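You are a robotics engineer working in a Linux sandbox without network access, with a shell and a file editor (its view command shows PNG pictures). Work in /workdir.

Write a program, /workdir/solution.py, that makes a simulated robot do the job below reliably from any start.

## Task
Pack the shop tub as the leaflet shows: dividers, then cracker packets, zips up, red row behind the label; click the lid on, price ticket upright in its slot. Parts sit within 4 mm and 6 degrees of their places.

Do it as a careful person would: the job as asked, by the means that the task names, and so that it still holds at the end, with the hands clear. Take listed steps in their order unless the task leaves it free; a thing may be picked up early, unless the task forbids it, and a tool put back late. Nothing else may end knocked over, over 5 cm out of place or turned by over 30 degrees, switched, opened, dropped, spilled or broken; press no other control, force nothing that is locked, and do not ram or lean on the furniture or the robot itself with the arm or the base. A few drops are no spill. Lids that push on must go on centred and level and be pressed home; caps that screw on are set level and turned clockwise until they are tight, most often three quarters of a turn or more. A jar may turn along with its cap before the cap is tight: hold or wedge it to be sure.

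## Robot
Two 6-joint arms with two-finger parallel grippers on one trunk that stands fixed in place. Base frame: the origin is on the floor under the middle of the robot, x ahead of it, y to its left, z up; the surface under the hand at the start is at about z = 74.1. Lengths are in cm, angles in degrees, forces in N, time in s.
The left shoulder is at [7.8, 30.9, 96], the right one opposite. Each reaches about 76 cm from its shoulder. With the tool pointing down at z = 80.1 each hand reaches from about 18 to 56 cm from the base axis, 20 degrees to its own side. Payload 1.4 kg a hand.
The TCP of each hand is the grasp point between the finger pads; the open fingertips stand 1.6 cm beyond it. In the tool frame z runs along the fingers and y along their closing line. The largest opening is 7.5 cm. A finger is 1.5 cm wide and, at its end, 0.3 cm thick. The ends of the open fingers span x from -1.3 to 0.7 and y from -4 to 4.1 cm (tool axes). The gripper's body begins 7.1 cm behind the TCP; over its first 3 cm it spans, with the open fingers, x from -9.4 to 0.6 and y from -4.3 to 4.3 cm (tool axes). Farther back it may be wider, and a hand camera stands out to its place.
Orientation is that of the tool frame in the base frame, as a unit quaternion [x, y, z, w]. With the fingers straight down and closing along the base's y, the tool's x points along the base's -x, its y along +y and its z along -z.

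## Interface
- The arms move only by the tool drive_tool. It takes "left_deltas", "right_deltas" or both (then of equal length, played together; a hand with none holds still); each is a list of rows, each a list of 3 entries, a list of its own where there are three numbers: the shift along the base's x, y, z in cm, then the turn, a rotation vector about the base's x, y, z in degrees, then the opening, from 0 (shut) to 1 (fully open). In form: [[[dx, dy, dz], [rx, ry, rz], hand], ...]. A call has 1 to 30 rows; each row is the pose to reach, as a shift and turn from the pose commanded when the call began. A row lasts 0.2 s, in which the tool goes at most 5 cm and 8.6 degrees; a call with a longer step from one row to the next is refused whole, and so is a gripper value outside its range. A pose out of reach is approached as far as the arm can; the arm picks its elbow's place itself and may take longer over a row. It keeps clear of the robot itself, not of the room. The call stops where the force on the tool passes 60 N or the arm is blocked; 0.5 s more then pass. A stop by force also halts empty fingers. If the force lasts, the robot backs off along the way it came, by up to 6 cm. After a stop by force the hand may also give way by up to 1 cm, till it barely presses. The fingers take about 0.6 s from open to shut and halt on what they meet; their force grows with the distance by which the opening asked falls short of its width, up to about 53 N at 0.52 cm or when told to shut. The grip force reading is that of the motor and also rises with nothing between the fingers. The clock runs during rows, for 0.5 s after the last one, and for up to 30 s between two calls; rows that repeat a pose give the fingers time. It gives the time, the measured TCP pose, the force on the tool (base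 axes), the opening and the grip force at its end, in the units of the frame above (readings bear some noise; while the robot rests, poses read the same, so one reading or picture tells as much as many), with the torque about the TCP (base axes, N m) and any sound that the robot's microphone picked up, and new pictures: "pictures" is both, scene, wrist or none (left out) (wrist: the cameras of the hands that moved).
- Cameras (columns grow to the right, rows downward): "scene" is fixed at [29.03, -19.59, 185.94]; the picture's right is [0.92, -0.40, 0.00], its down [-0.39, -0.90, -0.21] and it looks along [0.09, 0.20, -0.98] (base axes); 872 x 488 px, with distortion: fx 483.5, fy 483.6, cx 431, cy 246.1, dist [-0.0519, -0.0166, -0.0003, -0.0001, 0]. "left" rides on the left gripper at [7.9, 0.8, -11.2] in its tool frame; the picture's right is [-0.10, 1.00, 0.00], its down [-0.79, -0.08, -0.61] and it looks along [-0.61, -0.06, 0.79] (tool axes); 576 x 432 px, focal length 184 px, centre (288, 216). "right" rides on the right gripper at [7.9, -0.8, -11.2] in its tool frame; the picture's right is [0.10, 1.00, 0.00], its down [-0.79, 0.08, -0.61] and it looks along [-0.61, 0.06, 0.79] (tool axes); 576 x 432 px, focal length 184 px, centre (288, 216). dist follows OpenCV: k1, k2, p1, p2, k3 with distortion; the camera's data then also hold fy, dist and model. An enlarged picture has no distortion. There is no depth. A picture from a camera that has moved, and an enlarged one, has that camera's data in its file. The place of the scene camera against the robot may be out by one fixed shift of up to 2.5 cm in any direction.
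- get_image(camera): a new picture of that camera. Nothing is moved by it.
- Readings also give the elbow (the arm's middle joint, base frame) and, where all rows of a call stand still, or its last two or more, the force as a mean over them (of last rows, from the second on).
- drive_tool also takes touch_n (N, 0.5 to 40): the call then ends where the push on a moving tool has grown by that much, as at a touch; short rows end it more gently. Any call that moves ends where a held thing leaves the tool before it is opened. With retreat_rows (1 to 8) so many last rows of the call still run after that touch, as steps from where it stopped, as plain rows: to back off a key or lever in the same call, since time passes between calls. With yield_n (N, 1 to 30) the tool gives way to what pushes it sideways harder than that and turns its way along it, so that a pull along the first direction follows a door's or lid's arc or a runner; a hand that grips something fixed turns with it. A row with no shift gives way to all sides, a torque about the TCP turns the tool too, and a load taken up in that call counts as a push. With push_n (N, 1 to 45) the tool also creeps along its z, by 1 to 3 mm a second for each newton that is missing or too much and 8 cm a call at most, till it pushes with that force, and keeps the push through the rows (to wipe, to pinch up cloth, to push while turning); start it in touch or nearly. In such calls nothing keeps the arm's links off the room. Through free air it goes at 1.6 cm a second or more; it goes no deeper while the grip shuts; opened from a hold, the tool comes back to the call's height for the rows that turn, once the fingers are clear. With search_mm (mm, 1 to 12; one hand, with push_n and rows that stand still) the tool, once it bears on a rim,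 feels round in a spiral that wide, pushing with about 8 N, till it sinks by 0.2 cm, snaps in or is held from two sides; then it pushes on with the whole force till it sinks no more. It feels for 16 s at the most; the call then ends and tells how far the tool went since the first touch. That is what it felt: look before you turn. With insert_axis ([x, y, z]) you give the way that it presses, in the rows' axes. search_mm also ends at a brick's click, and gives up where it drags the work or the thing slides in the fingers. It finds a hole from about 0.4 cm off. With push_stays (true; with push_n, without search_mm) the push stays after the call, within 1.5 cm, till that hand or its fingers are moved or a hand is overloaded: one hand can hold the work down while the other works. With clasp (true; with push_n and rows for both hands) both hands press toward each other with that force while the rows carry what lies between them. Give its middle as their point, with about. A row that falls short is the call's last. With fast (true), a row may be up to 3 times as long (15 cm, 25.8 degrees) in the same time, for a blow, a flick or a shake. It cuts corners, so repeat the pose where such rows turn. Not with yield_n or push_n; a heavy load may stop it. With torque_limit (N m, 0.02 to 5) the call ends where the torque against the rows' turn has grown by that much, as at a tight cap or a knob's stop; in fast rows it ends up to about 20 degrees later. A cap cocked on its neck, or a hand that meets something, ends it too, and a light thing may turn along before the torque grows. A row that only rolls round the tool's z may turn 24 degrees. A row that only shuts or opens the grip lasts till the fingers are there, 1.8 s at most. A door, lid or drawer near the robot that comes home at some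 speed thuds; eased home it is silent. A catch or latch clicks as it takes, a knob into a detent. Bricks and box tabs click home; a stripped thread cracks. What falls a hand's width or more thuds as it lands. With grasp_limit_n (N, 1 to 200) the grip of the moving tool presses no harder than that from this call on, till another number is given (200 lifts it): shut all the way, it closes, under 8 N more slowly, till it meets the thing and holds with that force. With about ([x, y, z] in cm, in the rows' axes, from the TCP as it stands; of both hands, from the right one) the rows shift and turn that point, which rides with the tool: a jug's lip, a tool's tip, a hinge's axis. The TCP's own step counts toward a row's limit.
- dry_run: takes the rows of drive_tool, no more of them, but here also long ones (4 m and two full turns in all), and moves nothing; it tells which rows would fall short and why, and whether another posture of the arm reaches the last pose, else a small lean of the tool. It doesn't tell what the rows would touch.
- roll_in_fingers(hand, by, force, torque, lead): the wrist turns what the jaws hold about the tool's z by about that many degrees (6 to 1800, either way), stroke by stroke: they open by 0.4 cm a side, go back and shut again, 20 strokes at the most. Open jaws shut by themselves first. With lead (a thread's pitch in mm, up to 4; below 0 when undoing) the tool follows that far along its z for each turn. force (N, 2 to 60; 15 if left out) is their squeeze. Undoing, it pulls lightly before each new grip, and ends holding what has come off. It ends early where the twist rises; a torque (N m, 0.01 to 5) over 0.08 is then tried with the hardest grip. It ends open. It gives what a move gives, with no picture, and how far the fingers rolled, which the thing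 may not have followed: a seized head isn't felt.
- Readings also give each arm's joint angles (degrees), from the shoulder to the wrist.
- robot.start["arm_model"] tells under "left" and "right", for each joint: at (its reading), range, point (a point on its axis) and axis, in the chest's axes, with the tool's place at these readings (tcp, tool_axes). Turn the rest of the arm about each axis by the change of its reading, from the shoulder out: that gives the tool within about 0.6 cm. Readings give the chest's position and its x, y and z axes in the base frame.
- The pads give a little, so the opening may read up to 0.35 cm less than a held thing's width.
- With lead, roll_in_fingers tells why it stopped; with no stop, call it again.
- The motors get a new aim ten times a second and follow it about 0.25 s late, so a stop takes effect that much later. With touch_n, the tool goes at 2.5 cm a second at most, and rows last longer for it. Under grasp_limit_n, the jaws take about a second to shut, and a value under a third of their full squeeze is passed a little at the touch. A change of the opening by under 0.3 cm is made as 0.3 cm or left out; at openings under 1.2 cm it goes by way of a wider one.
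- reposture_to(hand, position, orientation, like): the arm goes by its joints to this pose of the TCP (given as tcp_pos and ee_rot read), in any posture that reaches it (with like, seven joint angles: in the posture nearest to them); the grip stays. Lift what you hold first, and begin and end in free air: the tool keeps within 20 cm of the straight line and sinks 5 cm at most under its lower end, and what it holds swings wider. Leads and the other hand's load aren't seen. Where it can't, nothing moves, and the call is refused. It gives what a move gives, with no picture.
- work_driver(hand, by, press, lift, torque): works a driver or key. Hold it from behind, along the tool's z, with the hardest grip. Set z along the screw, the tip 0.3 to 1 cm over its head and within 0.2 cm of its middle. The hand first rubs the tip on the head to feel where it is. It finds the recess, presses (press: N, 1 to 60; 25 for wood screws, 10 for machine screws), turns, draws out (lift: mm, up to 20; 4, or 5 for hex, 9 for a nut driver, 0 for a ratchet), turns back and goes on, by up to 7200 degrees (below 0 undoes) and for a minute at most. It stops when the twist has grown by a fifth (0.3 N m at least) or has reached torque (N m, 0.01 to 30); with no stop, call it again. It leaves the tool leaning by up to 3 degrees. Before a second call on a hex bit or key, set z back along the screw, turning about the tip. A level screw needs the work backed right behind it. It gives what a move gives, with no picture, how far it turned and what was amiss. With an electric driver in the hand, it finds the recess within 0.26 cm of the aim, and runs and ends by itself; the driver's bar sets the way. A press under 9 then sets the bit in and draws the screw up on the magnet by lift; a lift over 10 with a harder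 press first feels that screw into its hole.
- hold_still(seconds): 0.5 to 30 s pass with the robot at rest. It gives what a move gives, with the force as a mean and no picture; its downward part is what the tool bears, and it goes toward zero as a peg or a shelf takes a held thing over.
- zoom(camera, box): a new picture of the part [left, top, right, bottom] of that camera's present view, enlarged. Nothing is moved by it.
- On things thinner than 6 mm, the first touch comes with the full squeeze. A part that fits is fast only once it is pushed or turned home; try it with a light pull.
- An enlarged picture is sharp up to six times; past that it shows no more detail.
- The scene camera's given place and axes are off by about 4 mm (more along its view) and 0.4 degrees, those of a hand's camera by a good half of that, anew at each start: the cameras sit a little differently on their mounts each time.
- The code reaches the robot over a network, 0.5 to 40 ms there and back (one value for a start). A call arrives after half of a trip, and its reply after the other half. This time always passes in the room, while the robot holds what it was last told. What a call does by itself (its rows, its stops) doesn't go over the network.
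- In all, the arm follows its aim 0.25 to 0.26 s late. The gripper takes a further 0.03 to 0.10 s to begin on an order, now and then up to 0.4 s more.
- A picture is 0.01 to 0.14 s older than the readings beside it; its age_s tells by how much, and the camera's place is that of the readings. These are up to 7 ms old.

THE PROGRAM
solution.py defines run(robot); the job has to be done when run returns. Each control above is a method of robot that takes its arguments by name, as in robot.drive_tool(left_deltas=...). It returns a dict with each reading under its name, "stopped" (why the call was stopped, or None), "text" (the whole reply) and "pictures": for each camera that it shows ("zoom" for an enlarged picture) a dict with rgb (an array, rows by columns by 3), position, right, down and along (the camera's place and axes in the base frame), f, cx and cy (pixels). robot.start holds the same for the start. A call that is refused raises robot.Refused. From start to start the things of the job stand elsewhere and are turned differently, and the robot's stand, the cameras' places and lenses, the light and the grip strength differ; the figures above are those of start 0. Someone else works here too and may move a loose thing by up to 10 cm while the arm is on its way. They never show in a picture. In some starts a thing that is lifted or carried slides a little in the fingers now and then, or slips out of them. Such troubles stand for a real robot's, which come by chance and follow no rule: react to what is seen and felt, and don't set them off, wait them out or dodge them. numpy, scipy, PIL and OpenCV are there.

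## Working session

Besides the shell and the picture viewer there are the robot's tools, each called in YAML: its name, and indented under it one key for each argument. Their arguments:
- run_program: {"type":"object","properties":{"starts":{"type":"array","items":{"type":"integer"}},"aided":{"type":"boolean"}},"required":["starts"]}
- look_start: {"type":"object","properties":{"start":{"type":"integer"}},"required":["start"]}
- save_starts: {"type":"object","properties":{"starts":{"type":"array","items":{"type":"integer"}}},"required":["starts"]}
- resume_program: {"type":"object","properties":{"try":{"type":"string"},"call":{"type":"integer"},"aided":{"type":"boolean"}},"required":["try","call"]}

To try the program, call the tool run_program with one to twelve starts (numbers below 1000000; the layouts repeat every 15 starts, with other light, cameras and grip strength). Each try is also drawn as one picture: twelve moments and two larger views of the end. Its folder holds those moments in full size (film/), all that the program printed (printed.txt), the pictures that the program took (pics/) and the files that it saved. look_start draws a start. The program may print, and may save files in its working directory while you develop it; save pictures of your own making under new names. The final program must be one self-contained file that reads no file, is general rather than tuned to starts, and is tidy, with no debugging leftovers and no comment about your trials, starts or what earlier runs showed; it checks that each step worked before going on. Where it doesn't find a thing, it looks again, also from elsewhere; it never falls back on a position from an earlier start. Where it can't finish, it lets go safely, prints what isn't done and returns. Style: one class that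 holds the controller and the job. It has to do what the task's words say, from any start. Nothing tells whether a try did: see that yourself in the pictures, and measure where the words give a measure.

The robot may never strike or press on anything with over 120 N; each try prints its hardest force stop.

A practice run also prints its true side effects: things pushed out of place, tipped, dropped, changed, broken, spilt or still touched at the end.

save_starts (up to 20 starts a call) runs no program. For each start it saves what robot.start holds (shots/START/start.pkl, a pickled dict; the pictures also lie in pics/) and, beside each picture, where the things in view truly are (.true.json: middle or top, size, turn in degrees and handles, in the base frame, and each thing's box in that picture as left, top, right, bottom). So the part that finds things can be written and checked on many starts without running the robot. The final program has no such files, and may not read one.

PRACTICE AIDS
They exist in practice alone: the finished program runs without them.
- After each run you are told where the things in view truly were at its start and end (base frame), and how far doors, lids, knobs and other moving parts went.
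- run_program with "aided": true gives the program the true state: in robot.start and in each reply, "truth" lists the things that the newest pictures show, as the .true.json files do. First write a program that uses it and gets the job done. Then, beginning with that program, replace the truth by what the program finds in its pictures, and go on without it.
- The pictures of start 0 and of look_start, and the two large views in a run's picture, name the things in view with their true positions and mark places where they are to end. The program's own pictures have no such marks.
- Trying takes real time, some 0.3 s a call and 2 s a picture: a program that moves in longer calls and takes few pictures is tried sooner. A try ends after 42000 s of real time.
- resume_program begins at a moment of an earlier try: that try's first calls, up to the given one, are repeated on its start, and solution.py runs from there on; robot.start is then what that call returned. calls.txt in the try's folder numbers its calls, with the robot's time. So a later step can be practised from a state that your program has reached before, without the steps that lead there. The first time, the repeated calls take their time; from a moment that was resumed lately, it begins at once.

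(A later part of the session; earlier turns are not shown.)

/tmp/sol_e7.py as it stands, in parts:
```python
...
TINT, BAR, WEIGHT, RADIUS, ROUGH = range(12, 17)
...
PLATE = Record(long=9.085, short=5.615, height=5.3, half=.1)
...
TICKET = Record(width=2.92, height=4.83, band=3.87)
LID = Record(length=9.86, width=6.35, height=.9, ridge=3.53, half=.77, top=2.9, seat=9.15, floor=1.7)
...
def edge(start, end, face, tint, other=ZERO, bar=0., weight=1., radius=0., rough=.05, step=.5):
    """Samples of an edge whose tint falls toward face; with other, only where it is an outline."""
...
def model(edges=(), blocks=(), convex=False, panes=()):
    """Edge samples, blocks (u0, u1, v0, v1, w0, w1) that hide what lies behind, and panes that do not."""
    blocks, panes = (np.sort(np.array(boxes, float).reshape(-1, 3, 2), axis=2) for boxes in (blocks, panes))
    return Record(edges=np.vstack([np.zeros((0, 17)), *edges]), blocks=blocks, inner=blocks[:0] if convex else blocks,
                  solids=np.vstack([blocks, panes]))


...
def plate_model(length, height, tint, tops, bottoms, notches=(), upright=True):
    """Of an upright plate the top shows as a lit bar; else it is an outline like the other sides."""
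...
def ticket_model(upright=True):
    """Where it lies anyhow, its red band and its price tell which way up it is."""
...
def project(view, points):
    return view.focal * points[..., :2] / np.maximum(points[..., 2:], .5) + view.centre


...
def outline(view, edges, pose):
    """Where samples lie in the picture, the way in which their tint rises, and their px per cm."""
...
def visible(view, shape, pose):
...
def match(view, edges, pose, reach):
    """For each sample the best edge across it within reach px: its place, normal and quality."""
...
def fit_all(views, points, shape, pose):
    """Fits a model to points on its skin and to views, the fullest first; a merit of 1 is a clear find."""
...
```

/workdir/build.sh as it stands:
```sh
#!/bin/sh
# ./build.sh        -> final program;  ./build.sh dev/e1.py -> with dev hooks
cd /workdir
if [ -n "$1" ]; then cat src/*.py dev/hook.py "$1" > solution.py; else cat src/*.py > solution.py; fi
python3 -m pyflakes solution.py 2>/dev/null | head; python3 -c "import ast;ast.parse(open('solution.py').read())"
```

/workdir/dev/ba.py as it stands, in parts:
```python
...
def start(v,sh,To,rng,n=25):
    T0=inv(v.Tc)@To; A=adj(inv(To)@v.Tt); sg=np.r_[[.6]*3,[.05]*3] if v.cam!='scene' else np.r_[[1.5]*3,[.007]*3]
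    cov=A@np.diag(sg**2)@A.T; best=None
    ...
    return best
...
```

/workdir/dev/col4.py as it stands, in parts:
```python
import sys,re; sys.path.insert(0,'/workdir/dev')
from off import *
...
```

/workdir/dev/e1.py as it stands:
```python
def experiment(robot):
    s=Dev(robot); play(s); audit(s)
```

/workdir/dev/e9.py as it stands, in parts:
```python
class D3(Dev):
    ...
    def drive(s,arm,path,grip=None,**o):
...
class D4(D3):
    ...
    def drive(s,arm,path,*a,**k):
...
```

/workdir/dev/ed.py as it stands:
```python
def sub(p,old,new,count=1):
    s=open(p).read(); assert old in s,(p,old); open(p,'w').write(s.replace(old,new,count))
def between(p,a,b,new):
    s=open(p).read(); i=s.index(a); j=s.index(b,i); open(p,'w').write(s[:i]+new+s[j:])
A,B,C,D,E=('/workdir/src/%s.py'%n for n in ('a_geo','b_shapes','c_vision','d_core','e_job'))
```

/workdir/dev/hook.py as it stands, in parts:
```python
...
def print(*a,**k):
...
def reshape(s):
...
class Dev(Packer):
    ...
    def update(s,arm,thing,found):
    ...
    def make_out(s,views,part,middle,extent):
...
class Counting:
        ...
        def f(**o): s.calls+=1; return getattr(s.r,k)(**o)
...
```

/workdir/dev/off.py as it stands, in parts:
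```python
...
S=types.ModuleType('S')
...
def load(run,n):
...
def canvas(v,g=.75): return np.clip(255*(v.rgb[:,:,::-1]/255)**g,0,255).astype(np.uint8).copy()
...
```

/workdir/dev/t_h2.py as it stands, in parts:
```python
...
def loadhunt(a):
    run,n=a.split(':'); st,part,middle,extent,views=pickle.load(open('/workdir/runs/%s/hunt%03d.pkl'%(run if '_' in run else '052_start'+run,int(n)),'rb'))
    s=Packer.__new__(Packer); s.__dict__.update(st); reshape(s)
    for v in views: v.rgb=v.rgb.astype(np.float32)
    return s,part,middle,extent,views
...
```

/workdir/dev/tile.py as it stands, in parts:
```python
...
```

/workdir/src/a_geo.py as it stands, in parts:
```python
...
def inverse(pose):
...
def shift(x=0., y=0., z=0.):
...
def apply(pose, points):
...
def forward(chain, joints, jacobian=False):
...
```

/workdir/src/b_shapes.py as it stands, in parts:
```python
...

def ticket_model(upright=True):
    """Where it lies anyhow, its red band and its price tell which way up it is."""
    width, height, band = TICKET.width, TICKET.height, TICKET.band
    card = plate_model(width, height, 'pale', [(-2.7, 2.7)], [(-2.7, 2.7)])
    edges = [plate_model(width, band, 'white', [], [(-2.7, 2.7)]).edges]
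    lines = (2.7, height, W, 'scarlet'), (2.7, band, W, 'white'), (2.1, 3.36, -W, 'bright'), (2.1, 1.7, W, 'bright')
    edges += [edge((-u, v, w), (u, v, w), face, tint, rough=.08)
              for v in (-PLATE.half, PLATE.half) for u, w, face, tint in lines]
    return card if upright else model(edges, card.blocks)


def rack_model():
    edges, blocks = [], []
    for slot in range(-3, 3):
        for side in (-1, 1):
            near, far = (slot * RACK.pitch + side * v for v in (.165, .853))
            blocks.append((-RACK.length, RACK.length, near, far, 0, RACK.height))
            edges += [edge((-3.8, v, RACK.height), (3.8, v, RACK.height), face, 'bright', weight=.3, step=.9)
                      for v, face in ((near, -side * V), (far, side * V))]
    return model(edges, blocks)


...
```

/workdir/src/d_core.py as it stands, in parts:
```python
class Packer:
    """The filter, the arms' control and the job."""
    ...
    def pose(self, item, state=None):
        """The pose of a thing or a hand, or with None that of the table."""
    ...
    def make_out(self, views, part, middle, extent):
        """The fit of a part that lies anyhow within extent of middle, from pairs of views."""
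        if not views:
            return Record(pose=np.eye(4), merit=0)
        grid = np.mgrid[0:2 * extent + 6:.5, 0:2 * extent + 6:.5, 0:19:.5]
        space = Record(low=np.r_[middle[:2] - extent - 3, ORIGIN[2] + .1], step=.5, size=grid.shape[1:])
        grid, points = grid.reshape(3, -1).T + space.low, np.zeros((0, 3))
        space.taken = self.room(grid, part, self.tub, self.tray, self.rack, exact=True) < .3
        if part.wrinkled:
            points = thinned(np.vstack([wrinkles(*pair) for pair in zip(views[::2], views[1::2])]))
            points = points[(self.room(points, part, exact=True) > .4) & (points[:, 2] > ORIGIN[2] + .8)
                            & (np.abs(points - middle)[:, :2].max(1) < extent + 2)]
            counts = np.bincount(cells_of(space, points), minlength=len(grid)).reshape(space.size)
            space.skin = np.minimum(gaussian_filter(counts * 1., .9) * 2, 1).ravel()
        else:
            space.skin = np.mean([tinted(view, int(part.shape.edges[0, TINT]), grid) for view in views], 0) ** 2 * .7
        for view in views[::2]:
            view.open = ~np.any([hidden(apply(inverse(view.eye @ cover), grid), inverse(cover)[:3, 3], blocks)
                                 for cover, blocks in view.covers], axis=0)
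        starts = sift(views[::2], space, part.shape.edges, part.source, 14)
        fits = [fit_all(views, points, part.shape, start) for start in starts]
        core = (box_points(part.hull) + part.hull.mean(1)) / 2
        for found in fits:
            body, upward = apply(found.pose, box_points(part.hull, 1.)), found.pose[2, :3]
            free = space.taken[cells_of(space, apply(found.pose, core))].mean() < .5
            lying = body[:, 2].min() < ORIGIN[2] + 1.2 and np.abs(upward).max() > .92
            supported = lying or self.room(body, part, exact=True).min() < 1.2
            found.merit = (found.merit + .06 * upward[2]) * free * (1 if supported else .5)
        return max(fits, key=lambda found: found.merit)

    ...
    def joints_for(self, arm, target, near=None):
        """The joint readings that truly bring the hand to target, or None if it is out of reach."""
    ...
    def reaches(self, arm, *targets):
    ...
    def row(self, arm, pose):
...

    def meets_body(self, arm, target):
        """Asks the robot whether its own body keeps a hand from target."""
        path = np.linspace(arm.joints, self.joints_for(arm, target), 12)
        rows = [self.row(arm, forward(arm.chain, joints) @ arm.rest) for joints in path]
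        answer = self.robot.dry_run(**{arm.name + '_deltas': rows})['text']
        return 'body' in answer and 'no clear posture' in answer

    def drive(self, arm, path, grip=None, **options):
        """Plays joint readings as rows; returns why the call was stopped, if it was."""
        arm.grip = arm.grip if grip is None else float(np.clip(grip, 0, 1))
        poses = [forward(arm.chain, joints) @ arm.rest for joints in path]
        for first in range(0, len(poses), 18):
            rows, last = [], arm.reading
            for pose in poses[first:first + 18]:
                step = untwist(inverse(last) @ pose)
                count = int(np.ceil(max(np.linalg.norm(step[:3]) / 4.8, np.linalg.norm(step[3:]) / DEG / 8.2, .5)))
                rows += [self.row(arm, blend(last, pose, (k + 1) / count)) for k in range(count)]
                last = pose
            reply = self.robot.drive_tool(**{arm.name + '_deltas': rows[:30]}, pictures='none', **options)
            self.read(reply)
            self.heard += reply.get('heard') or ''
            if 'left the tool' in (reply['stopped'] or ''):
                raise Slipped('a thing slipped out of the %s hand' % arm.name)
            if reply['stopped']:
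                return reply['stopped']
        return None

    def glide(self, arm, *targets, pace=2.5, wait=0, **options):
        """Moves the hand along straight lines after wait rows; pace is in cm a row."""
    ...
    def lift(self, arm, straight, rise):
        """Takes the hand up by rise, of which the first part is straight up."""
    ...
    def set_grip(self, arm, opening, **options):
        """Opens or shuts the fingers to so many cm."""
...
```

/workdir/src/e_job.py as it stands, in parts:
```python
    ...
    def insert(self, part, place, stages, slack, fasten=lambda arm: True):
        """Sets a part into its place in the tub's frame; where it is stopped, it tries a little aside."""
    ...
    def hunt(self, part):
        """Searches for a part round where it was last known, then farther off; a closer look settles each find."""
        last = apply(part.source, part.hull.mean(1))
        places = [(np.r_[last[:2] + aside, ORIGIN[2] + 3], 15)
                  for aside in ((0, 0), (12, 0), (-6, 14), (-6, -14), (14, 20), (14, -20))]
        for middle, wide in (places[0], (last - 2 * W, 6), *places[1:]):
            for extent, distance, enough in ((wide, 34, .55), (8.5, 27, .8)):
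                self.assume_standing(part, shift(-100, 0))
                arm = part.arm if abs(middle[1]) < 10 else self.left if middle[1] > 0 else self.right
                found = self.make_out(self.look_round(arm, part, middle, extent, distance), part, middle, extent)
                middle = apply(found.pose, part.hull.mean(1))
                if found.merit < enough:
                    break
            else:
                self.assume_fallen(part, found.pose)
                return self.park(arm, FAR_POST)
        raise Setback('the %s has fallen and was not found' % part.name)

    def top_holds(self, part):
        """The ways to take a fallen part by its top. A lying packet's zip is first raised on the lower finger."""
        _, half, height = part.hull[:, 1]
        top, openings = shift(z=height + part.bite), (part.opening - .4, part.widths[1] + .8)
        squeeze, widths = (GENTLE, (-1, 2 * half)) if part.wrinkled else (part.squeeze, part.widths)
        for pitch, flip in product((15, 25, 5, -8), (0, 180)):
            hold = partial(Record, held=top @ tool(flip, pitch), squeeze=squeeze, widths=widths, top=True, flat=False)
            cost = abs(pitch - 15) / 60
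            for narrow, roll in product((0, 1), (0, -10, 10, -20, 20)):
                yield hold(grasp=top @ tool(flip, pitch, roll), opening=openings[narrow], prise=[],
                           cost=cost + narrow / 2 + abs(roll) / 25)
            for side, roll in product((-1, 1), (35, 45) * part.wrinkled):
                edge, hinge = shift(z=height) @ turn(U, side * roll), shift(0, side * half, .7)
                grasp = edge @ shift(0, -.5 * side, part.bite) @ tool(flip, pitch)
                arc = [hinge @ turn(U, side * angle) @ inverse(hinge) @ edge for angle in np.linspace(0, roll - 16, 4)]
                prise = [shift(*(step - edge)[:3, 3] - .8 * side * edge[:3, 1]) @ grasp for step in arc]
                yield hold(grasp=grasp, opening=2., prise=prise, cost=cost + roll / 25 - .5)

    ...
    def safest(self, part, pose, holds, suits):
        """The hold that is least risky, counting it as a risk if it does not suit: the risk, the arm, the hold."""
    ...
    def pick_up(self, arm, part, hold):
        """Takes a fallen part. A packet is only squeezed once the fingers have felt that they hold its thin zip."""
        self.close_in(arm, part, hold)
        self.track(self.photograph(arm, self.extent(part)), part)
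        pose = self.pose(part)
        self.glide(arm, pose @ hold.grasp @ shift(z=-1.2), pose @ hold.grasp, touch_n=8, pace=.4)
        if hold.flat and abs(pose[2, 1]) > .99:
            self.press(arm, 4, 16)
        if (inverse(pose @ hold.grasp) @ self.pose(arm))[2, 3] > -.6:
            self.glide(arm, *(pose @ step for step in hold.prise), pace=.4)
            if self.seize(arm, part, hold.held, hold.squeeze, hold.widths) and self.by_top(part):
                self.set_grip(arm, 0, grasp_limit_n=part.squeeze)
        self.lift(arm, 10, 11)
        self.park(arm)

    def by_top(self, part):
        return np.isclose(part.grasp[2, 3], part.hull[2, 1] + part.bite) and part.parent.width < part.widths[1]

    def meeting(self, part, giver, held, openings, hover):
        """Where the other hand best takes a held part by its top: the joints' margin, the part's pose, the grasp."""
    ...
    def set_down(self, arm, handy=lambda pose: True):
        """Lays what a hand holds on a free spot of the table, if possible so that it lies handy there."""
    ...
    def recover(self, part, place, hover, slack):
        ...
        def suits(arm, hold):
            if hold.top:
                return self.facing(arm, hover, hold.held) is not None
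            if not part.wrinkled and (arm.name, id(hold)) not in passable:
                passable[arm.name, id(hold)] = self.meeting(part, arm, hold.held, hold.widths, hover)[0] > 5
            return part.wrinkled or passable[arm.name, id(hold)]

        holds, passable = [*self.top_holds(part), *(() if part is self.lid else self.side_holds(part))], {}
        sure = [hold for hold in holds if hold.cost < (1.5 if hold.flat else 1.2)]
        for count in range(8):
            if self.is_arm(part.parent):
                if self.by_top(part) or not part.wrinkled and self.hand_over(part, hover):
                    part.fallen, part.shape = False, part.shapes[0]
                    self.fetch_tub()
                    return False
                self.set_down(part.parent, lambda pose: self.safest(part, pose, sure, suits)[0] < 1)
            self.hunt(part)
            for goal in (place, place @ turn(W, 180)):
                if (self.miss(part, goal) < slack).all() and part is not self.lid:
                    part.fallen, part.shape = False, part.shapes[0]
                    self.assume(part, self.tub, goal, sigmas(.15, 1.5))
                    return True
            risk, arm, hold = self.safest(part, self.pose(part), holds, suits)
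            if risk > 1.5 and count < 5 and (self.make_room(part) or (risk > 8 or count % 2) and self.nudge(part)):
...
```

```bash
cd /workdir; cat > /tmp/ed1.py <<'EOF'
import sys; sys.path.insert(0,'/workdir/dev')
from ed import *
sub(E,"for side, roll in product((-1, 1), (35, 45) * part.wrinkled):","for side, (roll, more) in product((-1, 1), ((35, .9), (45, 2.6)) * part.wrinkled):")
sub(E,"cost=cost + roll / 25 - .5)","cost=cost + more)")
between(D,"    def meets_body(self","    def drive(self",'''    def meets_body(self, arm, target):
        """Asks the robot whether its own body keeps a hand from target, with a little to spare."""
        nearer = shift(-1.5) @ target
        path = np.linspace(arm.joints, self.joints_for(arm, nearer if self.reaches(arm, nearer) else target), 12)
        rows = [self.row(arm, forward(arm.chain, joints) @ arm.rest) for joints in path]
        answer = self.robot.dry_run(**{arm.name + '_deltas': rows})['text']
        return 'body' in answer and 'no clear posture' in answer

''')
sub(E,'''            return part.wrinkled or passable[arm.name, id(hold)]

''','''            return part.wrinkled or passable[arm.name, id(hold)]

        def handy(pose):
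            return all(self.safest(part, shift(*aside) @ pose, sure, suits)[0] < 1
                       for aside in product((-1.2, 1.2), repeat=2))

''')
sub(E,"self.set_down(part.parent, lambda pose: self.safest(part, pose, sure, suits)[0] < 1)","self.set_down(part.parent, handy)")
sub(E,'''                self.set_grip(arm, 0, grasp_limit_n=part.squeeze)
        self.lift(arm, 10, 11)
''','''                self.set_grip(arm, 0, grasp_limit_n=part.squeeze)
        if self.lid.parent is self.tub:  # out from under the lid's rim
            tub = self.pose(self.tub)
            outside = np.sign(np.trunc(apply(inverse(tub) @ pose, part.hull.mean(1)) / self.tub.hull[:, 1]))
            with suppress(Setback):
                self.glide(arm, shift(*tub[:3, :3] @ outside + W) @ self.pose(arm), touch_n=8, pace=.6)
        self.lift(arm, 10, 11)
''')
EOF
python3 /tmp/ed1.py; python3 dev/lint.py; for r in 188 189 190 191 192 194; do echo $r; grep -A1 "made out ticket" runs/141_start$r/log.txt | grep "^#" | cut -c1-150; grep -n "truth err" runs/141_start$r/log.txt | tail -2 | cut -c1-150; done
```

```text
once ['__init__', 'run']
row unused {'self'}
vantage unused {'self'}
bearing unused {'self'}
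height unused {'self'}
laid_flat unused {'self'}
top_holds unused {'self'}
side_holds unused {'self'}
by_top unused {'self'}
undefined {'exact', 'pace', 'trouble', 'wait'}
2013 lines
188
# made out ticket v 348 [41.9 31.3 77.1] yaw -123 tilt 179 M 0.90 flip 0.90 next 0.00 31s
# made out ticket v 356 [41.8 31.4 78.6] yaw -125 tilt 4 M 0.72 flip 0.72 next 0.00 30s
# made out ticket v 364 [41.8 31.3 78.6] yaw -124 tilt 3 M 0.78 flip 0.78 next 0.00 24s
# made out ticket v 372 [41.9 31.2 77.5] yaw -124 tilt 174 M 0.66 flip 0.66 next 0.00 45s
# made out ticket v 380 [42.1 31.3 78.2] yaw -123 tilt 4 M 0.55 flip 0.55 next 0.00 62s
# made out ticket v 386 [41.9 31.3 77.5] yaw -124 tilt 174 M 0.65 flip 0.65 next 0.00 24s
# made out ticket v 394 [41.7 31.5 78.4] yaw -123 tilt 3 M 0.79 flip 0.79 next 0.00 38s
# made out ticket v 400 [41.7 31.2 77.6] yaw -124 tilt 174 M 0.68 flip 0.68 next 0.00 24s
# made out ticket v 408 [41.6 31.1 77.2] yaw -123 tilt 179 M 0.89 flip 0.89 next 0.00 34s
# made out ticket v 416 [41.7 31.3 77.4] yaw -124 tilt 179 M 0.82 flip 0.82 next 0.00 26s
1143:# truth err [ 0.  -0.  -0.1] yaw -90.0 tilt 0 
1778:# truth err [0.4 0.5 0.5] yaw -123.0 tilt 0 
189
# made out ticket v 452 [38.9 19.9 77.3] yaw -126 tilt 5 M 0.83 flip 0.83 next 0.00 27s
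# made out ticket v 460 [39.1 19.9 77.4] yaw -125 tilt 7 M 0.67 flip 0.67 next 0.00 22s
# made out ticket v 468 [39. 20. 77.] yaw -127 tilt 4 M 0.88 flip 0.88 next 0.00 25s
# made out ticket v 476 [38.9 20.  77. ] yaw -126 tilt 4 M 0.91 flip 0.91 next 0.00 24s
# made out ticket v 487 [38.8 20.2 76.9] yaw -127 tilt 176 M 0.66 flip 0.66 next 0.00 27s
# made out ticket v 495 [38.7 20.2 77.3] yaw -128 tilt 175 M 0.66 flip 0.66 next 0.00 24s
# made out ticket v 501 [38.7 20.2 77. ] yaw -127 tilt 5 M 0.87 flip 0.87 next 0.00 19s
# made out ticket v 509 [38.6 20.  77.1] yaw -127 tilt 5 M 0.83 flip 0.83 next 0.00 22s
2097:# truth err [ 0.4 -0.1  0. ] yaw -126.0 tilt 4 
2279:# truth err [ 0.1 -0.2  0.2] yaw -127.0 tilt 5 
190
# made out ticket v 371 [37.9 14.7 74.2] yaw -86 tilt 90 M 1.12 flip 1.12 next 0.00 32s
# made out ticket v 379 [37.9 14.9 74.1] yaw 94 tilt 90 M 0.82 flip 0.82 next 0.00 49s
1434:# truth err [-0.1  0.1 -0.2] yaw 87.0 tilt 4 
1605:# truth err [0.1 0.6 0.2] yaw -86.0 tilt 90 
191
# made out ticket v 327 [34.   0.  87.7] yaw -89 tilt 9 M 0.77 flip 0.77 next 0.00 54s
# made out ticket v 335 [34.1 -0.3 88.7] yaw -89 tilt 18 M 0.53 flip 0.53 next 0.00 30s
# made out ticket v 341 [34.   0.1 87.9] yaw -89 tilt 9 M 0.75 flip 0.75 next 0.00 26s
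# made out ticket v 349 [34.  -0.1 88.9] yaw -89 tilt 18 M 0.50 flip 0.50 next 0.00 26s
# made out ticket v 357 [34.   1.  88.8] yaw -87 tilt 14 M 0.44 flip 0.44 next 0.00 47s
# made out ticket v 365 [27.6  1.1 80.8] yaw 136 tilt 83 M 0.46 flip 0.46 next 0.00 29s
# made out ticket v 373 [28.1 -1.5 81.1] yaw 63 tilt 82 M 0.54 flip 0.54 next 0.00 29s
# made out ticket v 381 [66.9 20.6 79.1] yaw 115 tilt 50 M 0.15 flip 0.15 next 0.00 26s
# made out ticket v 389 [37.5 -9.  75.5] yaw -177 tilt 174 M 0.61 flip 0.61 next 0.00 32s
# made out ticket v 397 [33.4 -0.  87.2] yaw -88 tilt 173 M 0.61 flip 0.61 next 0.00 60s
# made out ticket v 405 [33.5 -0.1 88.1] yaw -88 tilt 3 M 0.63 flip 0.63 next 0.00 61s
# made out ticket v 413 [33.6 -0.3 88. ] yaw -90 tilt 29 M 0.47 flip 0.47 next 0.00 30s
# made out ticket v 419 [33.5 -0.1 88.7] yaw -89 tilt 159 M 0.49 flip 0.49 next 0.00 34s
# made out ticket v 427 [33.5  0.1 86.9] yaw -88 tilt 8 M 0.67 flip 0.67 next 0.00 36s
# made out ticket v 435 [34.4 -1.  86.9] yaw -175 tilt 91 M 0.45 flip 0.45 next 0.00 28s
# made out ticket v 443 [37.4  9.6 78.7] yaw -38 tilt 104 M 0.44 flip 0.44 next 0.00 28s
# made out ticket v 451 [27.7 -2.8 81. ] yaw -157 tilt 88 M 0.52 flip 0.52 next 0.00 26s
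# made out ticket v 459 [64.5 18.5 79.1] yaw -43 tilt 62 M 0.15 flip 0.15 next 0.00 25s
# made out ticket v 467 [ 62.4 -27.3  77.1] yaw -135 tilt 125 M 0.63 flip 0.63 next 0.00 26s
# made out ticket v 473 [ 70.6 -17.   76.7] yaw 56 tilt 60 M 0.22 flip 0.22 next 0.00 19s
# truth err [-128.6   -0.1  -10. ] yaw -87.0 tilt 7 [(34.2, 0.4, 85.8, -87.0, 7)]
1158:# truth err [ 0.4 -0.1 -0.1] yaw -107.0 tilt 0 
2015:# truth err [-128.6   -0.1  -10. ] yaw -87.0 tilt 7 [(34.2, 0.4, 85.8, -87.0, 7)]
192
1553:# truth err [ 0.1  0.2 -0. ] yaw -58.0 tilt 90 
1681:# truth err [-0.3  0.  -0.1] yaw -57.0 tilt 90 
194
# made out ticket v 318 [42.9 10.  77.2] yaw -179 tilt 90 M 1.10 flip 1.10 next 0.00 57s
# made out ticket v 326 [43.   9.9 76.7] yaw 15 tilt 90 M 0.91 flip 0.91 next 0.00 42s
929:# truth err [-0.2  0.  -0.2] yaw -100.0 tilt 0 
1310:# truth err [ 0.2  0.3 -0.1] yaw -170.0 tilt 90 
```

```bash
cd /workdir; cat > dev/tk.py <<'EOF'
from off import *
def hunt(run,n):
    st,part,middle,extent,V=pickle.load(open('/workdir/runs/%s/hunt%03d.pkl'%(run,n),'rb'))
    s=Packer.__new__(Packer); s.__dict__.update(st); S.reshape(s)
    for v in V: v.rgb=v.rgb.astype(np.float32)
    return s,part,middle,extent,V
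def crops(V,pose,shape=None,out='/tmp/c.png',size=300,half=4.2):
    ims=[]
    for v in V:
        im=canvas(v,.9); p=inverse(v.eye)@pose
        c=apply(p,(0,0,2.4)); x,y=project(v,c); r=half*v.focal/c[2]; k=size/(2*r)
        M=np.array([[k,0,-k*(x-r)],[0,k,-k*(y-r)]]); im=cv2.warpAffine(im,M,(size,size),flags=cv2.INTER_CUBIC)
        if shape is not None:
            e=visible(v,shape,p)
            if len(e):
                a,n,sc,_=outline(v,e,p); b,_,q=match(v,e,p,3)
                for aa,bb,qq,w,s_,ro in zip(a,b,q,e[:,WEIGHT],sc,e[:,ROUGH]):
                    ok=qq>.3*w and np.linalg.norm(aa-bb)<max(1.2,ro*s_)
                    cv2.circle(im,tuple((M@np.r_[aa,1]).astype(int)),2,(0,200,0) if ok else (255,0,0),-1)
        cv2.putText(im,'%.0f px/cm'%(v.focal/c[2]),(3,14),0,.45,(0,0,0))
        ims.append(im)
    while len(ims)%4: ims.append(ims[0]*0)
    return np.vstack([np.hstack(ims[i:i+4]) for i in range(0,len(ims),4)])
EOF
cat > /tmp/t1.py <<'EOF'
import sys; sys.path.insert(0,'/workdir/dev')
from tk import *
out=[]
s,part,m,e,V=hunt('141_start188',356); out.append(crops(V[::2],s.pose(s.rack)@part.home[1],part.shape))
s,part,m,e,V=hunt('141_start189',460); out.append(crops(V[::2],s.pose(s.rack)@part.home[1],part.shape))
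s,part,m,e,V=hunt('141_start191',335); out.append(crops(V[::2],s.pose(s.tub)@shift(z=LID.seat+LID.floor),part.shape))
cv2.imwrite('/tmp/c.png',np.vstack(out))
EOF
python3 /tmp/t1.py
```

```text
(no output)
```

View /tmp/c.png

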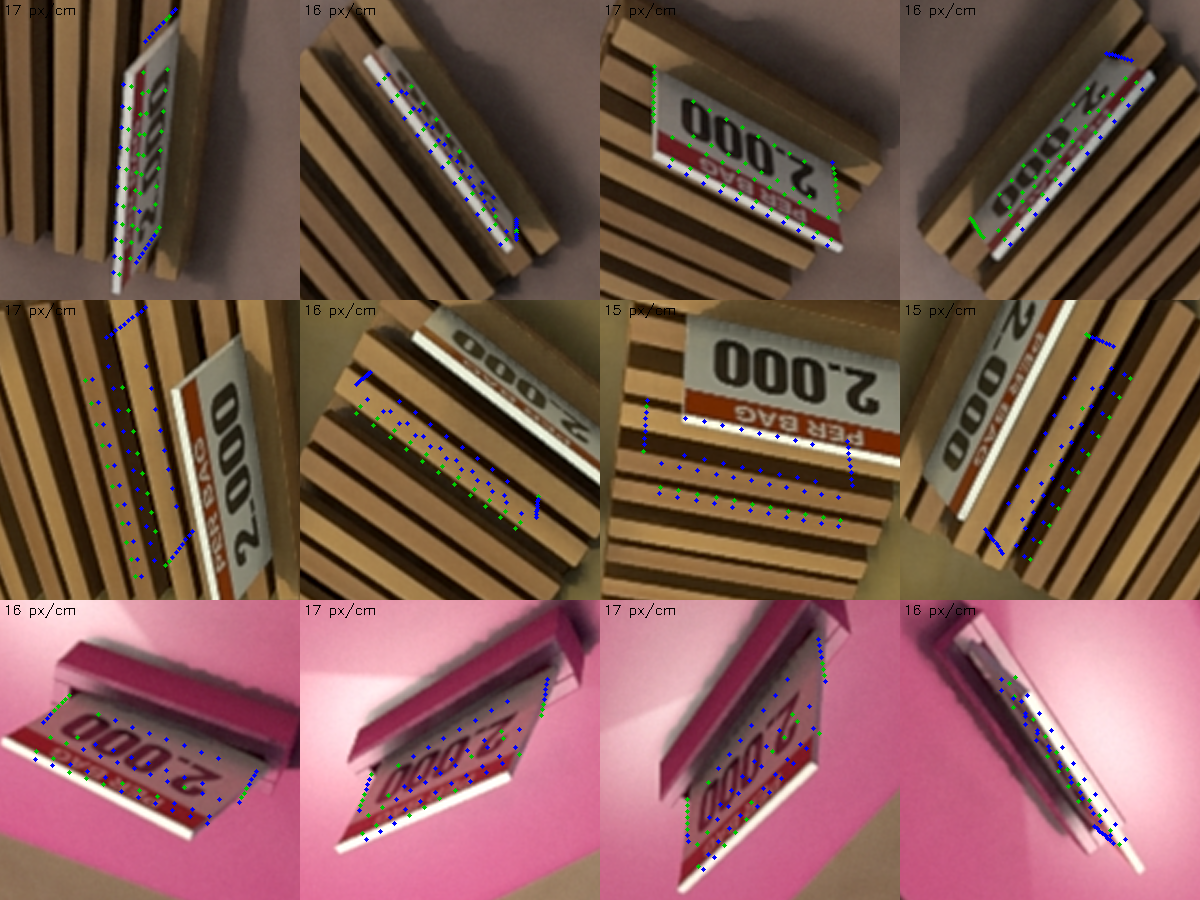

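```bash
cd /workdir; cat > /tmp/t2.py <<'EOF'
import sys; sys.path.insert(0,'/workdir/dev')
from tk import *
import time
cases=[('188',n) for n in (348,356,364,372,380,408)]+[('189',n) for n in (452,460,487,495)]+[('191',n) for n in (327,335,349,365,373,389,397,405,451,467)]+[('190',371),('190',379),('194',318),('194',326)]
k=int(sys.argv[1])
for r,n in cases[k::2]:
    s,part,m,e,V=hunt('141_start'+r,n)
    got={}
    sift0=S.sift
    def sf(*a):
        got['starts']=sift0(*a); got['space']=a[1]; raise StopIteration
    S.sift=sf
    try: s.make_out(V,part,m,e)
    except StopIteration: pass
    S.sift=sift0
    pickle.dump(got['starts'],open('/tmp/starts_%s_%d.pkl'%(r,n),'wb'))
EOF
export OMP_NUM_THREADS=1 OPENBLAS_NUM_THREADS=1; time (python3 /tmp/t2.py 0 & python3 /tmp/t2.py 1; wait)
```

```text
real	3m23.437s
user	6m7.029s
sys	0m16.540s
```

```bash
cd /workdir; cat > /tmp/t3.py <<'EOF'
import sys; sys.path.insert(0,'/workdir/dev')
from tk import *
cases=[('188',n) for n in (348,356,364,372,380,408)]+[('189',n) for n in (452,460,487,495)]+[('191',n) for n in (327,335,349,365,373,389,397,405,451,467)]+[('190',371),('190',379),('194',318),('194',326)]
k=int(sys.argv[1])
up,lie=ticket_model(),ticket_model(False)
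bar=[edge((-2.7,0,TICKET.height),(2.7,0,TICKET.height),side*V,'pale',radius=.085) for side in(-1,1)]
union=model([lie.edges[lie.edges[:,2]<4.7],*bar],up.blocks)
for r,n in cases[k::2]:
    s,part,m,e,Vs=hunt('141_start'+r,n)
    starts=pickle.load(open('/tmp/starts_%s_%d.pkl'%(r,n),'rb'))
    ups=[p@shift(z=z) for p in starts if p[2,2]>.85 for z in (0,-.9)]
    line='%s %d ups %d'%(r,n,len(ups)//2)
    for name,shape in (('lie',lie),('up',up),('uni',union)):
        F=[fit_all(Vs,np.zeros((0,3)),shape,p) for p in ups]
        if F:
            i=np.argmax([f.merit for f in F]); f=F[i]
            line+=' | %s %.2f(%.2f) %s t%.0f'%(name,f.merit,max(x.merit for x in F[::2]),apply(f.pose,(0,0,2.4)).round(1),np.degrees(np.arccos(f.pose[2,2])))
    print(line,flush=True)
EOF
export OMP_NUM_THREADS=1 OPENBLAS_NUM_THREADS=1; time (python3 /tmp/t3.py 0 > /tmp/a0 & python3 /tmp/t3.py 1 >/tmp/a1; wait); sort /tmp/a0 /tmp/a1
```

```text
188 348 ups 4 | lie 0.90(0.75) [41.9 31.4 77. ] t1 | up 1.00(1.00) [41.9 31.3 77. ] t1 | uni 1.11(0.81) [41.9 31.3 77.1] t0
188 356 ups 5 | lie 0.66(0.66) [41.8 31.4 78.6] t4 | up 0.89(0.55) [41.7 31.3 77.1] t4 | uni 1.02(0.73) [41.9 31.4 76.9] t0
188 364 ups 4 | lie 0.93(0.72) [41.8 31.4 77.2] t1 | up 0.95(0.67) [41.7 31.3 77.1] t3 | uni 1.12(0.74) [41.8 31.4 77.2] t1
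188 372 ups 6 | lie 0.89(0.57) [41.8 31.2 77. ] t1 | up 0.88(0.56) [41.8 31.3 77. ] t1 | uni 1.08(0.70) [41.8 31.2 77. ] t0
188 380 ups 5 | lie 0.71(0.49) [41.9 31.3 76.9] t1 | up 0.82(0.75) [42.  31.3 77.2] t3 | uni 0.75(0.67) [42.  31.3 77.1] t4
188 408 ups 5 | lie 0.89(0.71) [41.7 31.2 77. ] t1 | up 0.96(0.96) [41.6 31.1 77.1] t0 | uni 1.06(0.75) [41.6 31.1 77. ] t1
189 452 ups 7 | lie 0.89(0.77) [38.9 19.9 77. ] t4 | up 0.96(0.96) [39.  19.8 77.5] t3 | uni 1.05(1.05) [38.9 19.9 77. ] t5
189 460 ups 8 | lie 0.83(0.61) [39.  20.1 77.2] t4 | up 0.82(0.68) [39.  20.1 77.1] t5 | uni 0.99(0.99) [39.  20.1 77.2] t4
189 487 ups 5 | lie 0.76(0.65) [38.6 20.  77.1] t5 | up 0.83(0.83) [38.6 20.2 77.1] t2 | uni 0.94(0.67) [38.6 20.  77.1] t4
189 495 ups 7 | lie 0.73(0.59) [38.7 20.2 77.1] t5 | up 0.78(0.78) [38.6 20.2 77.2] t3 | uni 0.93(0.59) [38.7 20.2 77.1] t5
190 371 ups 0
190 379 ups 1 | lie 0.24(0.23) [36.8 14.9 75.5] t13 | up 0.30(0.19) [36.7 14.9 75.2] t12 | uni 0.29(0.25) [36.6 14.9 75.7] t8
191 327 ups 7 | lie 0.77(0.71) [34.   0.1 87.7] t13 | up 0.87(0.87) [34.   0.  87.8] t12 | uni 1.02(1.02) [34.   0.1 87.8] t12
191 335 ups 4 | lie 0.75(0.47) [34.1  0.1 87.5] t13 | up 0.92(0.55) [34.1  0.1 87.6] t13 | uni 1.01(0.46) [34.1  0.  87.5] t12
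191 349 ups 2 | lie 0.51(0.44) [33.9  0.2 87.7] t15 | up 0.76(0.58) [34.   0.2 87.6] t14 | uni 0.98(0.43) [34.1  0.  87.6] t12
191 365 ups 6 | lie 0.39(0.35) [35.1  9.7 75.5] t29 | up 0.59(0.49) [36.4  9.4 76.8] t11 | uni 0.47(0.40) [35.1  9.8 75.4] t28
191 373 ups 3 | lie 0.31(0.30) [28.6  0.3 80.4] t15 | up 0.55(0.48) [28.4 -1.  80. ] t8 | uni 0.35(0.35) [28.  -1.4 80.8] t5
191 389 ups 4 | lie 0.40(0.40) [37.6 -8.9 76.4] t6 | up 0.64(0.64) [37.6 -8.8 76.3] t5 | uni 0.47(0.47) [37.6 -8.9 76.6] t10
191 397 ups 7 | lie 0.80(0.45) [33.4 -0.  87. ] t7 | up 0.54(0.40) [33.  -0.  86.9] t2 | uni 0.96(0.58) [33.4 -0.  87. ] t7
191 405 ups 7 | lie 0.77(0.57) [33.5 -0.  87. ] t8 | up 0.96(0.96) [33.5 -0.1 87. ] t8 | uni 0.94(0.60) [33.5  0.  87. ] t7
191 451 ups 5 | lie 0.40(0.40) [27.9 -1.2 81.6] t10 | up 0.60(0.51) [27.8 -0.6 80.7] t3 | uni 0.41(0.38) [27.4 -1.7 81.3] t3
191 467 ups 1 | lie 0.34(0.34) [37.  -9.  79.3] t22 | up 0.46(0.43) [37.  -8.9 78.7] t24 | uni 0.33(0.33) [37.  -8.9 79.3] t22
194 318 ups 3 | lie 0.49(0.44) [42.5 10.6 77.4] t10 | up 0.67(0.67) [42.8  9.7 77.4] t10 | uni 0.61(0.61) [42.6  9.7 77.6] t10
194 326 ups 5 | lie 0.42(0.42) [40.1  7.3 80.7] t3 | up 0.45(0.41) [40.3  7.8 78.8] t17 | uni 0.45(0.45) [42.8 10.2 77. ] t18
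real	1m55.311s
user	3m42.321s
sys	0m0.173s
```

```bash
cd /workdir; cat > /tmp/ed2.py <<'EOF'
import sys; sys.path.insert(0,'/workdir/dev')
from ed import *
between(B,"def ticket_model","def rack_model",'''def ticket_model(upright=True):
    """Where it lies anyhow, its red band and its price tell which way up it is. From above, its top is a lit bar."""
    width, height, band = TICKET.width, TICKET.height, TICKET.band
    card = plate_model(width, height, 'pale', [(-2.7, 2.7)], [(-2.7, 2.7)])
    edges = [plate_model(width, band, 'white', [], [(-2.7, 2.7)]).edges]
    lines = (2.7, band, W, 'white'), (2.1, 3.36, -W, 'bright'), (2.1, 1.7, W, 'bright')
    for side in (-1, 1):
        v = side * PLATE.half
        edges += [edge((-u, v, w), (u, v, w), face, tint, rough=.08) for u, w, face, tint in lines]
        edges.append(edge((-2.7, v, height), (2.7, v, height), W + V, 'scarlet', W - V, rough=.08))
        edges.append(edge((-2.7, 0, height), (2.7, 0, height), side * V + W, 'pale', side * V - W, radius=.085))
    return card if upright else model(edges, card.blocks)


''')
sub(D,'''        fits = [fit_all(views, points, part.shape, start) for start in starts]
''','''        if part is self.ticket:  # its lit top is easily taken for the end of its white face
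            starts += [start @ shift(z=TICKET.band - TICKET.height) for start in starts if start[2, 2] > .6]
        fits = [fit_all(views, points, part.shape, start) for start in starts]
''')
EOF
python3 /tmp/ed2.py; cat > /tmp/t4.py <<'EOF'
import sys; sys.path.insert(0,'/workdir/dev')
from tk import *
cases=[('188',n) for n in (348,356,364,372,380,408)]+[('189',n) for n in (452,460,487,495)]+[('191',n) for n in (327,335,349,365,373,389,397,405,451,467)]+[('190',371),('190',379),('194',318),('194',326)]
k=int(sys.argv[1])
for r,n in cases[k::2]:
    s,part,m,e,Vs=hunt('141_start'+r,n)
    f=s.make_out(Vs,part,m,e)
    print(r,n,'%.2f %s t%.0f'%(f.merit,apply(f.pose,(0,0,2.4)).round(1),np.degrees(np.arccos(f.pose[2,2]))),flush=True)
EOF
export OMP_NUM_THREADS=1 OPENBLAS_NUM_THREADS=1; time (python3 /tmp/t4.py 0 > /tmp/a0 & python3 /tmp/t4.py 1 >/tmp/a1; wait); sort /tmp/a0 /tmp/a1
```

```text
188 348 1.17 [41.8 31.3 77.1] t0
188 356 1.08 [41.9 31.4 76.9] t0
188 364 1.18 [41.8 31.4 77.2] t1
188 372 1.14 [41.8 31.2 77. ] t0
188 380 0.81 [42.  31.3 77.1] t4
188 408 1.12 [41.6 31.1 77. ] t1
189 452 1.11 [38.9 19.9 77. ] t5
189 460 1.05 [39.  20.1 77.2] t4
189 487 1.01 [38.6 20.  77.1] t4
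189 495 0.99 [38.7 20.2 77.1] t5
190 371 1.12 [37.9 14.7 74.2] t90
190 379 0.82 [37.9 14.9 74.1] t90
191 327 1.03 [34.   0.1 87.7] t12
191 335 1.07 [34.1  0.  87.5] t12
191 349 1.04 [34.1  0.  87.6] t12
191 365 0.53 [35.1  9.8 75.4] t28
191 373 0.55 [28.1 -1.8 81.2] t78
191 389 0.73 [37.5 -9.  75.5] t174
191 397 1.02 [33.4 -0.  87. ] t7
191 405 1.00 [33.5  0.  87. ] t7
191 451 0.59 [27.6 -2.  81. ] t86
191 467 0.71 [ 62.4 -27.3  77.2] t125
194 318 1.07 [42.9 10.  77.1] t90
194 326 0.86 [43.  10.  76.8] t90
real	5m25.823s
user	10m6.026s
sys	0m15.912s
```

```bash
cd /workdir; cat > /tmp/t1.py <<'EOF'
import sys; sys.path.insert(0,'/workdir/dev')
from tk import *
out=[]
for r,n in (('190',379),('191',389)):
    s,part,m,e,Vs=hunt('141_start'+r,n); f=s.make_out(Vs,part,m,e); out.append(crops(Vs[::2],f.pose,part.shape))
cv2.imwrite('/tmp/c.png',np.vstack(out))
EOF
python3 /tmp/t1.py
```

```text
(no output)
```

View /tmp/c.png

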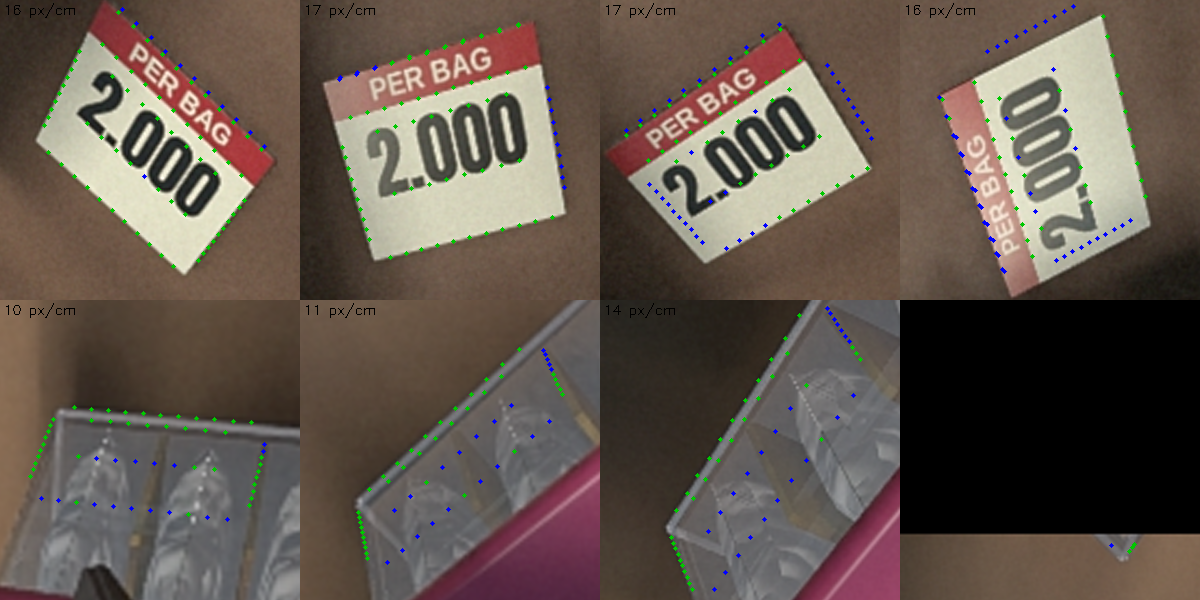

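```bash
cd /workdir; cat > /tmp/ed3.py <<'EOF'
import sys; sys.path.insert(0,'/workdir/dev')
from ed import *
sub(E,'''            for extent, distance, enough in ((wide, 34, .55), (8.5, 27, .8)):
''','''            enough = .55
            for extent, distance in ((wide, 34), (8.5, 27)):
''')
sub(E,'''                if found.merit < enough:
                    break
''','''                if found.merit < enough:
                    break
                enough = .8 if found.merit < 1 else .68
''')
EOF
python3 /tmp/ed3.py; ./build.sh dev/e7.py; for r in 188 189 191 192 194; do echo $r; grep -E "^SLIP|SAVED slip" runs/141_start$r/log.txt | cut -c1-60 | paste - - ; done
```

```text
188
SLIP at step 10 orange packet t 423.4 [ 40.79 -17.71  84.97 	SAVED slip266 t 423.4 call 266
SLIP at step 13 green packet t 710.2 [ 38.68  -7.54  86.12 -	SAVED slip411 t 710.2 call 411
SLIP at step 13 green packet t 884.4 [38.77 26.43 76.93 60.0	SAVED slip481 t 884.4 call 481
SLIP at step 13 green packet t 1047.9 [ 47.98  14.5   75.09 	SAVED slip553 t 1047.9 call 553
SLIP at step 16 white packet t 1310.1 [ 41.7   -7.67  84.75 	SAVED slip699 t 1310.1 call 699
SLIP at step 20 lid t 1603.5 [ 61.93  19.85  84.12 -79.43]	SAVED slip844 t 1603.5 call 844
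SLIP at step 21 ticket t 1771.0 [  41.87   31.39   80.05 -12	SAVED slip927 t 1771.0 call 927
189
SLIP at step 10 orange packet t 479.0 [ 36.51 -13.6   88.17 	SAVED slip283 t 479.0 call 283
SLIP at step 10 orange packet t 643.0 [ 49.81 -14.88  75.03 	SAVED slip382 t 643.0 call 382
SLIP at step 10 orange packet t 800.7 [ 48.04 -21.99  75.02 	SAVED slip455 t 800.7 call 455
SLIP at step 10 orange packet t 1105.0 [ 31.98 -14.44  75.  	SAVED slip593 t 1105.0 call 593
SLIP at step 10 orange packet t 1266.5 [  31.96  -14.79   75	SAVED slip671 t 1266.5 call 671
SLIP at step 10 orange packet t 1438.0 [  32.02  -13.91   75	SAVED slip750 t 1438.0 call 750
SLIP at step 12 orange packet t 1667.5 [ 59.31 -40.21  81.18	SAVED slip864 t 1667.5 call 864
SLIP at step 15 green packet t 1918.6 [ 54.02 -42.13  81.71 	SAVED slip1000 t 1918.6 call 1000
SLIP at step 20 lid t 2340.8 [37.75 -0.94 88.32 95.32]	SAVED slip1216 t 2340.8 call 1216
SLIP at step 21 ticket t 2538.8 [  40.46   18.02   74.58 -12	SAVED slip1311 t 2538.8 call 1311
SLIP at step 21 ticket t 2793.1 [  38.63   20.31   81.31 -12	SAVED slip1415 t 2793.1 call 1415
191
SLIP at step 7 red packet t 309.0 [  44.19  -30.59   79.92 -	SAVED slip189 t 309.0 call 189
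SLIP at step 12 orange packet t 637.8 [ 35.57   5.33  84.48 	SAVED slip371 t 637.8 call 371
SLIP at step 18 white packet t 974.1 [  60.31  -27.59   80.1	SAVED slip577 t 974.1 call 577
SLIP at step 20 lid t 1208.9 [  60.36   39.32   80.97 -109.2	SAVED slip690 t 1208.9 call 690
SLIP at step 21 ticket t 1396.8 [ 34.19   0.05  87.2  -88.77	SAVED slip791 t 1396.8 call 791
192
SLIP at step 3 short divider t 167.5 [  40.74    7.04   86.5	SAVED slip94 t 167.5 call 94
SLIP at step 3 short divider t 330.1 [ 36.56  22.86  97.61 1	SAVED slip156 t 330.1 call 156
SLIP at step 7 red packet t 728.0 [ 49.25 -20.35  81.33 -91.	SAVED slip355 t 728.0 call 355
SLIP at step 13 green packet t 1129.9 [ 40.14 -10.81  86.5  	SAVED slip570 t 1129.9 call 570
SLIP at step 13 green packet t 1287.6 [ 38.56 -16.58  76.61 	SAVED slip635 t 1287.6 call 635
SLIP at step 13 green packet t 1764.6 [ 35.64  20.    75.76 	SAVED slip858 t 1764.6 call 858
SLIP at step 13 green packet t 1956.7 [ 28.34  15.8   75.01 	SAVED slip948 t 1956.7 call 948
SLIP at step 13 green packet t 2140.4 [ 27.82  15.04  75.01 	SAVED slip1025 t 2140.4 call 1025
SLIP at step 13 green packet t 2316.4 [ 51.51  18.06  77.4  	SAVED slip1109 t 2316.4 call 1109
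194
SLIP at step 10 orange packet t 434.2 [ 37.12  -9.7   86.62 	SAVED slip285 t 434.2 call 285
SLIP at step 14 green packet t 712.9 [  53.32  -35.12   81.5	SAVED slip440 t 712.9 call 440
SLIP at step 16 white packet t 942.7 [ 48.13 -26.29  84.47 -	SAVED slip557 t 942.7 call 557
SLIP at step 20 lid t 1233.6 [ 52.4    8.19  87.54 -97.43]	SAVED slip710 t 1233.6 call 710
SLIP at step 21 ticket t 1413.2 [ 41.76  12.87  88.73 -84.56	SAVED slip798 t 1413.2 call 798
```

resume_program:
  try: "141_start191"
  call: 791
  aided: true

```text
start 191: the program ran to its end; ended at 1573 s after 98 calls; force stops 0; side effects: none; picture: runs/144_start191/film.png
truly, at the start (base frame, cm): shop tub middle [54.2, 1.6, 77.8], turned -74.0 degrees; red cracker packet middle [50.9, -23.7, 77.8], turned -105.0 degrees; red cracker packet middle [61.6, -19.6, 77.8], turned -105.0 degrees; red cracker packet middle [44.8, -28.9, 77.8], turned -105.0 degrees; orange cracker packet middle [48.1, -16.1, 77.8], turned -105.0 degrees; orange cracker packet middle [58.3, -32.4, 77.8], turned -105.0 degrees; orange cracker packet middle [55.4, -24.9, 77.8], turned -105.0 degrees; green cracker packet middle [57.1, -18.5, 77.8], turned -105.0 degrees; green cracker packet middle [46.4, -22.5, 77.8], turned -105.0 degrees; green cracker packet middle [53.8, -31.3, 77.8], turned -105.0 degrees; white cracker packet middle [60.0, -26.0, 77.8], turned -105.0 degrees; white cracker packet middle [52.6, -17.3, 77.8], turned -105.0 degrees; white cracker packet middle [49.3, -30.1, 77.8], turned -105.0 degrees; short divider middle [36.8, 26.3, 76.3], turned -71.0 degrees; short divider middle [39.1, 27.0, 76.3], turned -71.0 degrees; long divider middle [41.4, 27.8, 76.3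], turned -71.0 degrees
truly, at the end (base frame, cm): shop tub middle [35.1, 0.5, 77.8], turned -88.0 degrees; red cracker packet middle [31.0, 0.1, 77.6], turned -88.0 degrees; red cracker packet middle [30.7, 6.2, 77.6], turned -88.0 degrees; red cracker packet middle [31.1, -5.6, 77.6], turned 92.0 degrees; orange cracker packet middle [34.0, -5.4, 77.6], turned -88.0 degrees; green cracker packet middle [36.8, -5.4, 77.6], turned -88.0 degrees; white cracker packet middle [39.5, -5.5, 77.6], turned -88.0 degrees; short divider middle [35.2, -2.5, 76.1], turned 2.0 degrees; short divider middle [34.9, 3.4, 76.1], turned 2.0 degrees; long divider middle [37.8, 0.5, 76.1], turned -88.0 degrees; long divider middle [35.1, 0.5, 76.1], turned -87.0 degrees; long divider middle [32.2, 0.3, 76.1], turned -88.0 degrees; price ticket middle [35.1, 0.5, 85.8], turned -88.0 degrees; shop tub lid middle [35.1, 0.5, 83.2], turned 92.0 degrees; divider stand middle [40.2, 27.4, 74.0], turned -71.0 degrees; bag rack middle [54.1, -24.5, 74.8], turned -105.0 degrees
resume (np.float64(0.0), '141_start191', 'slip791')

AUDIT pac6 0.29 y0 t0; div5 0.17 y1 t1; tic1 0.15 y0 t0; lid1 0.18 y0 t0;
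real 255 s
```

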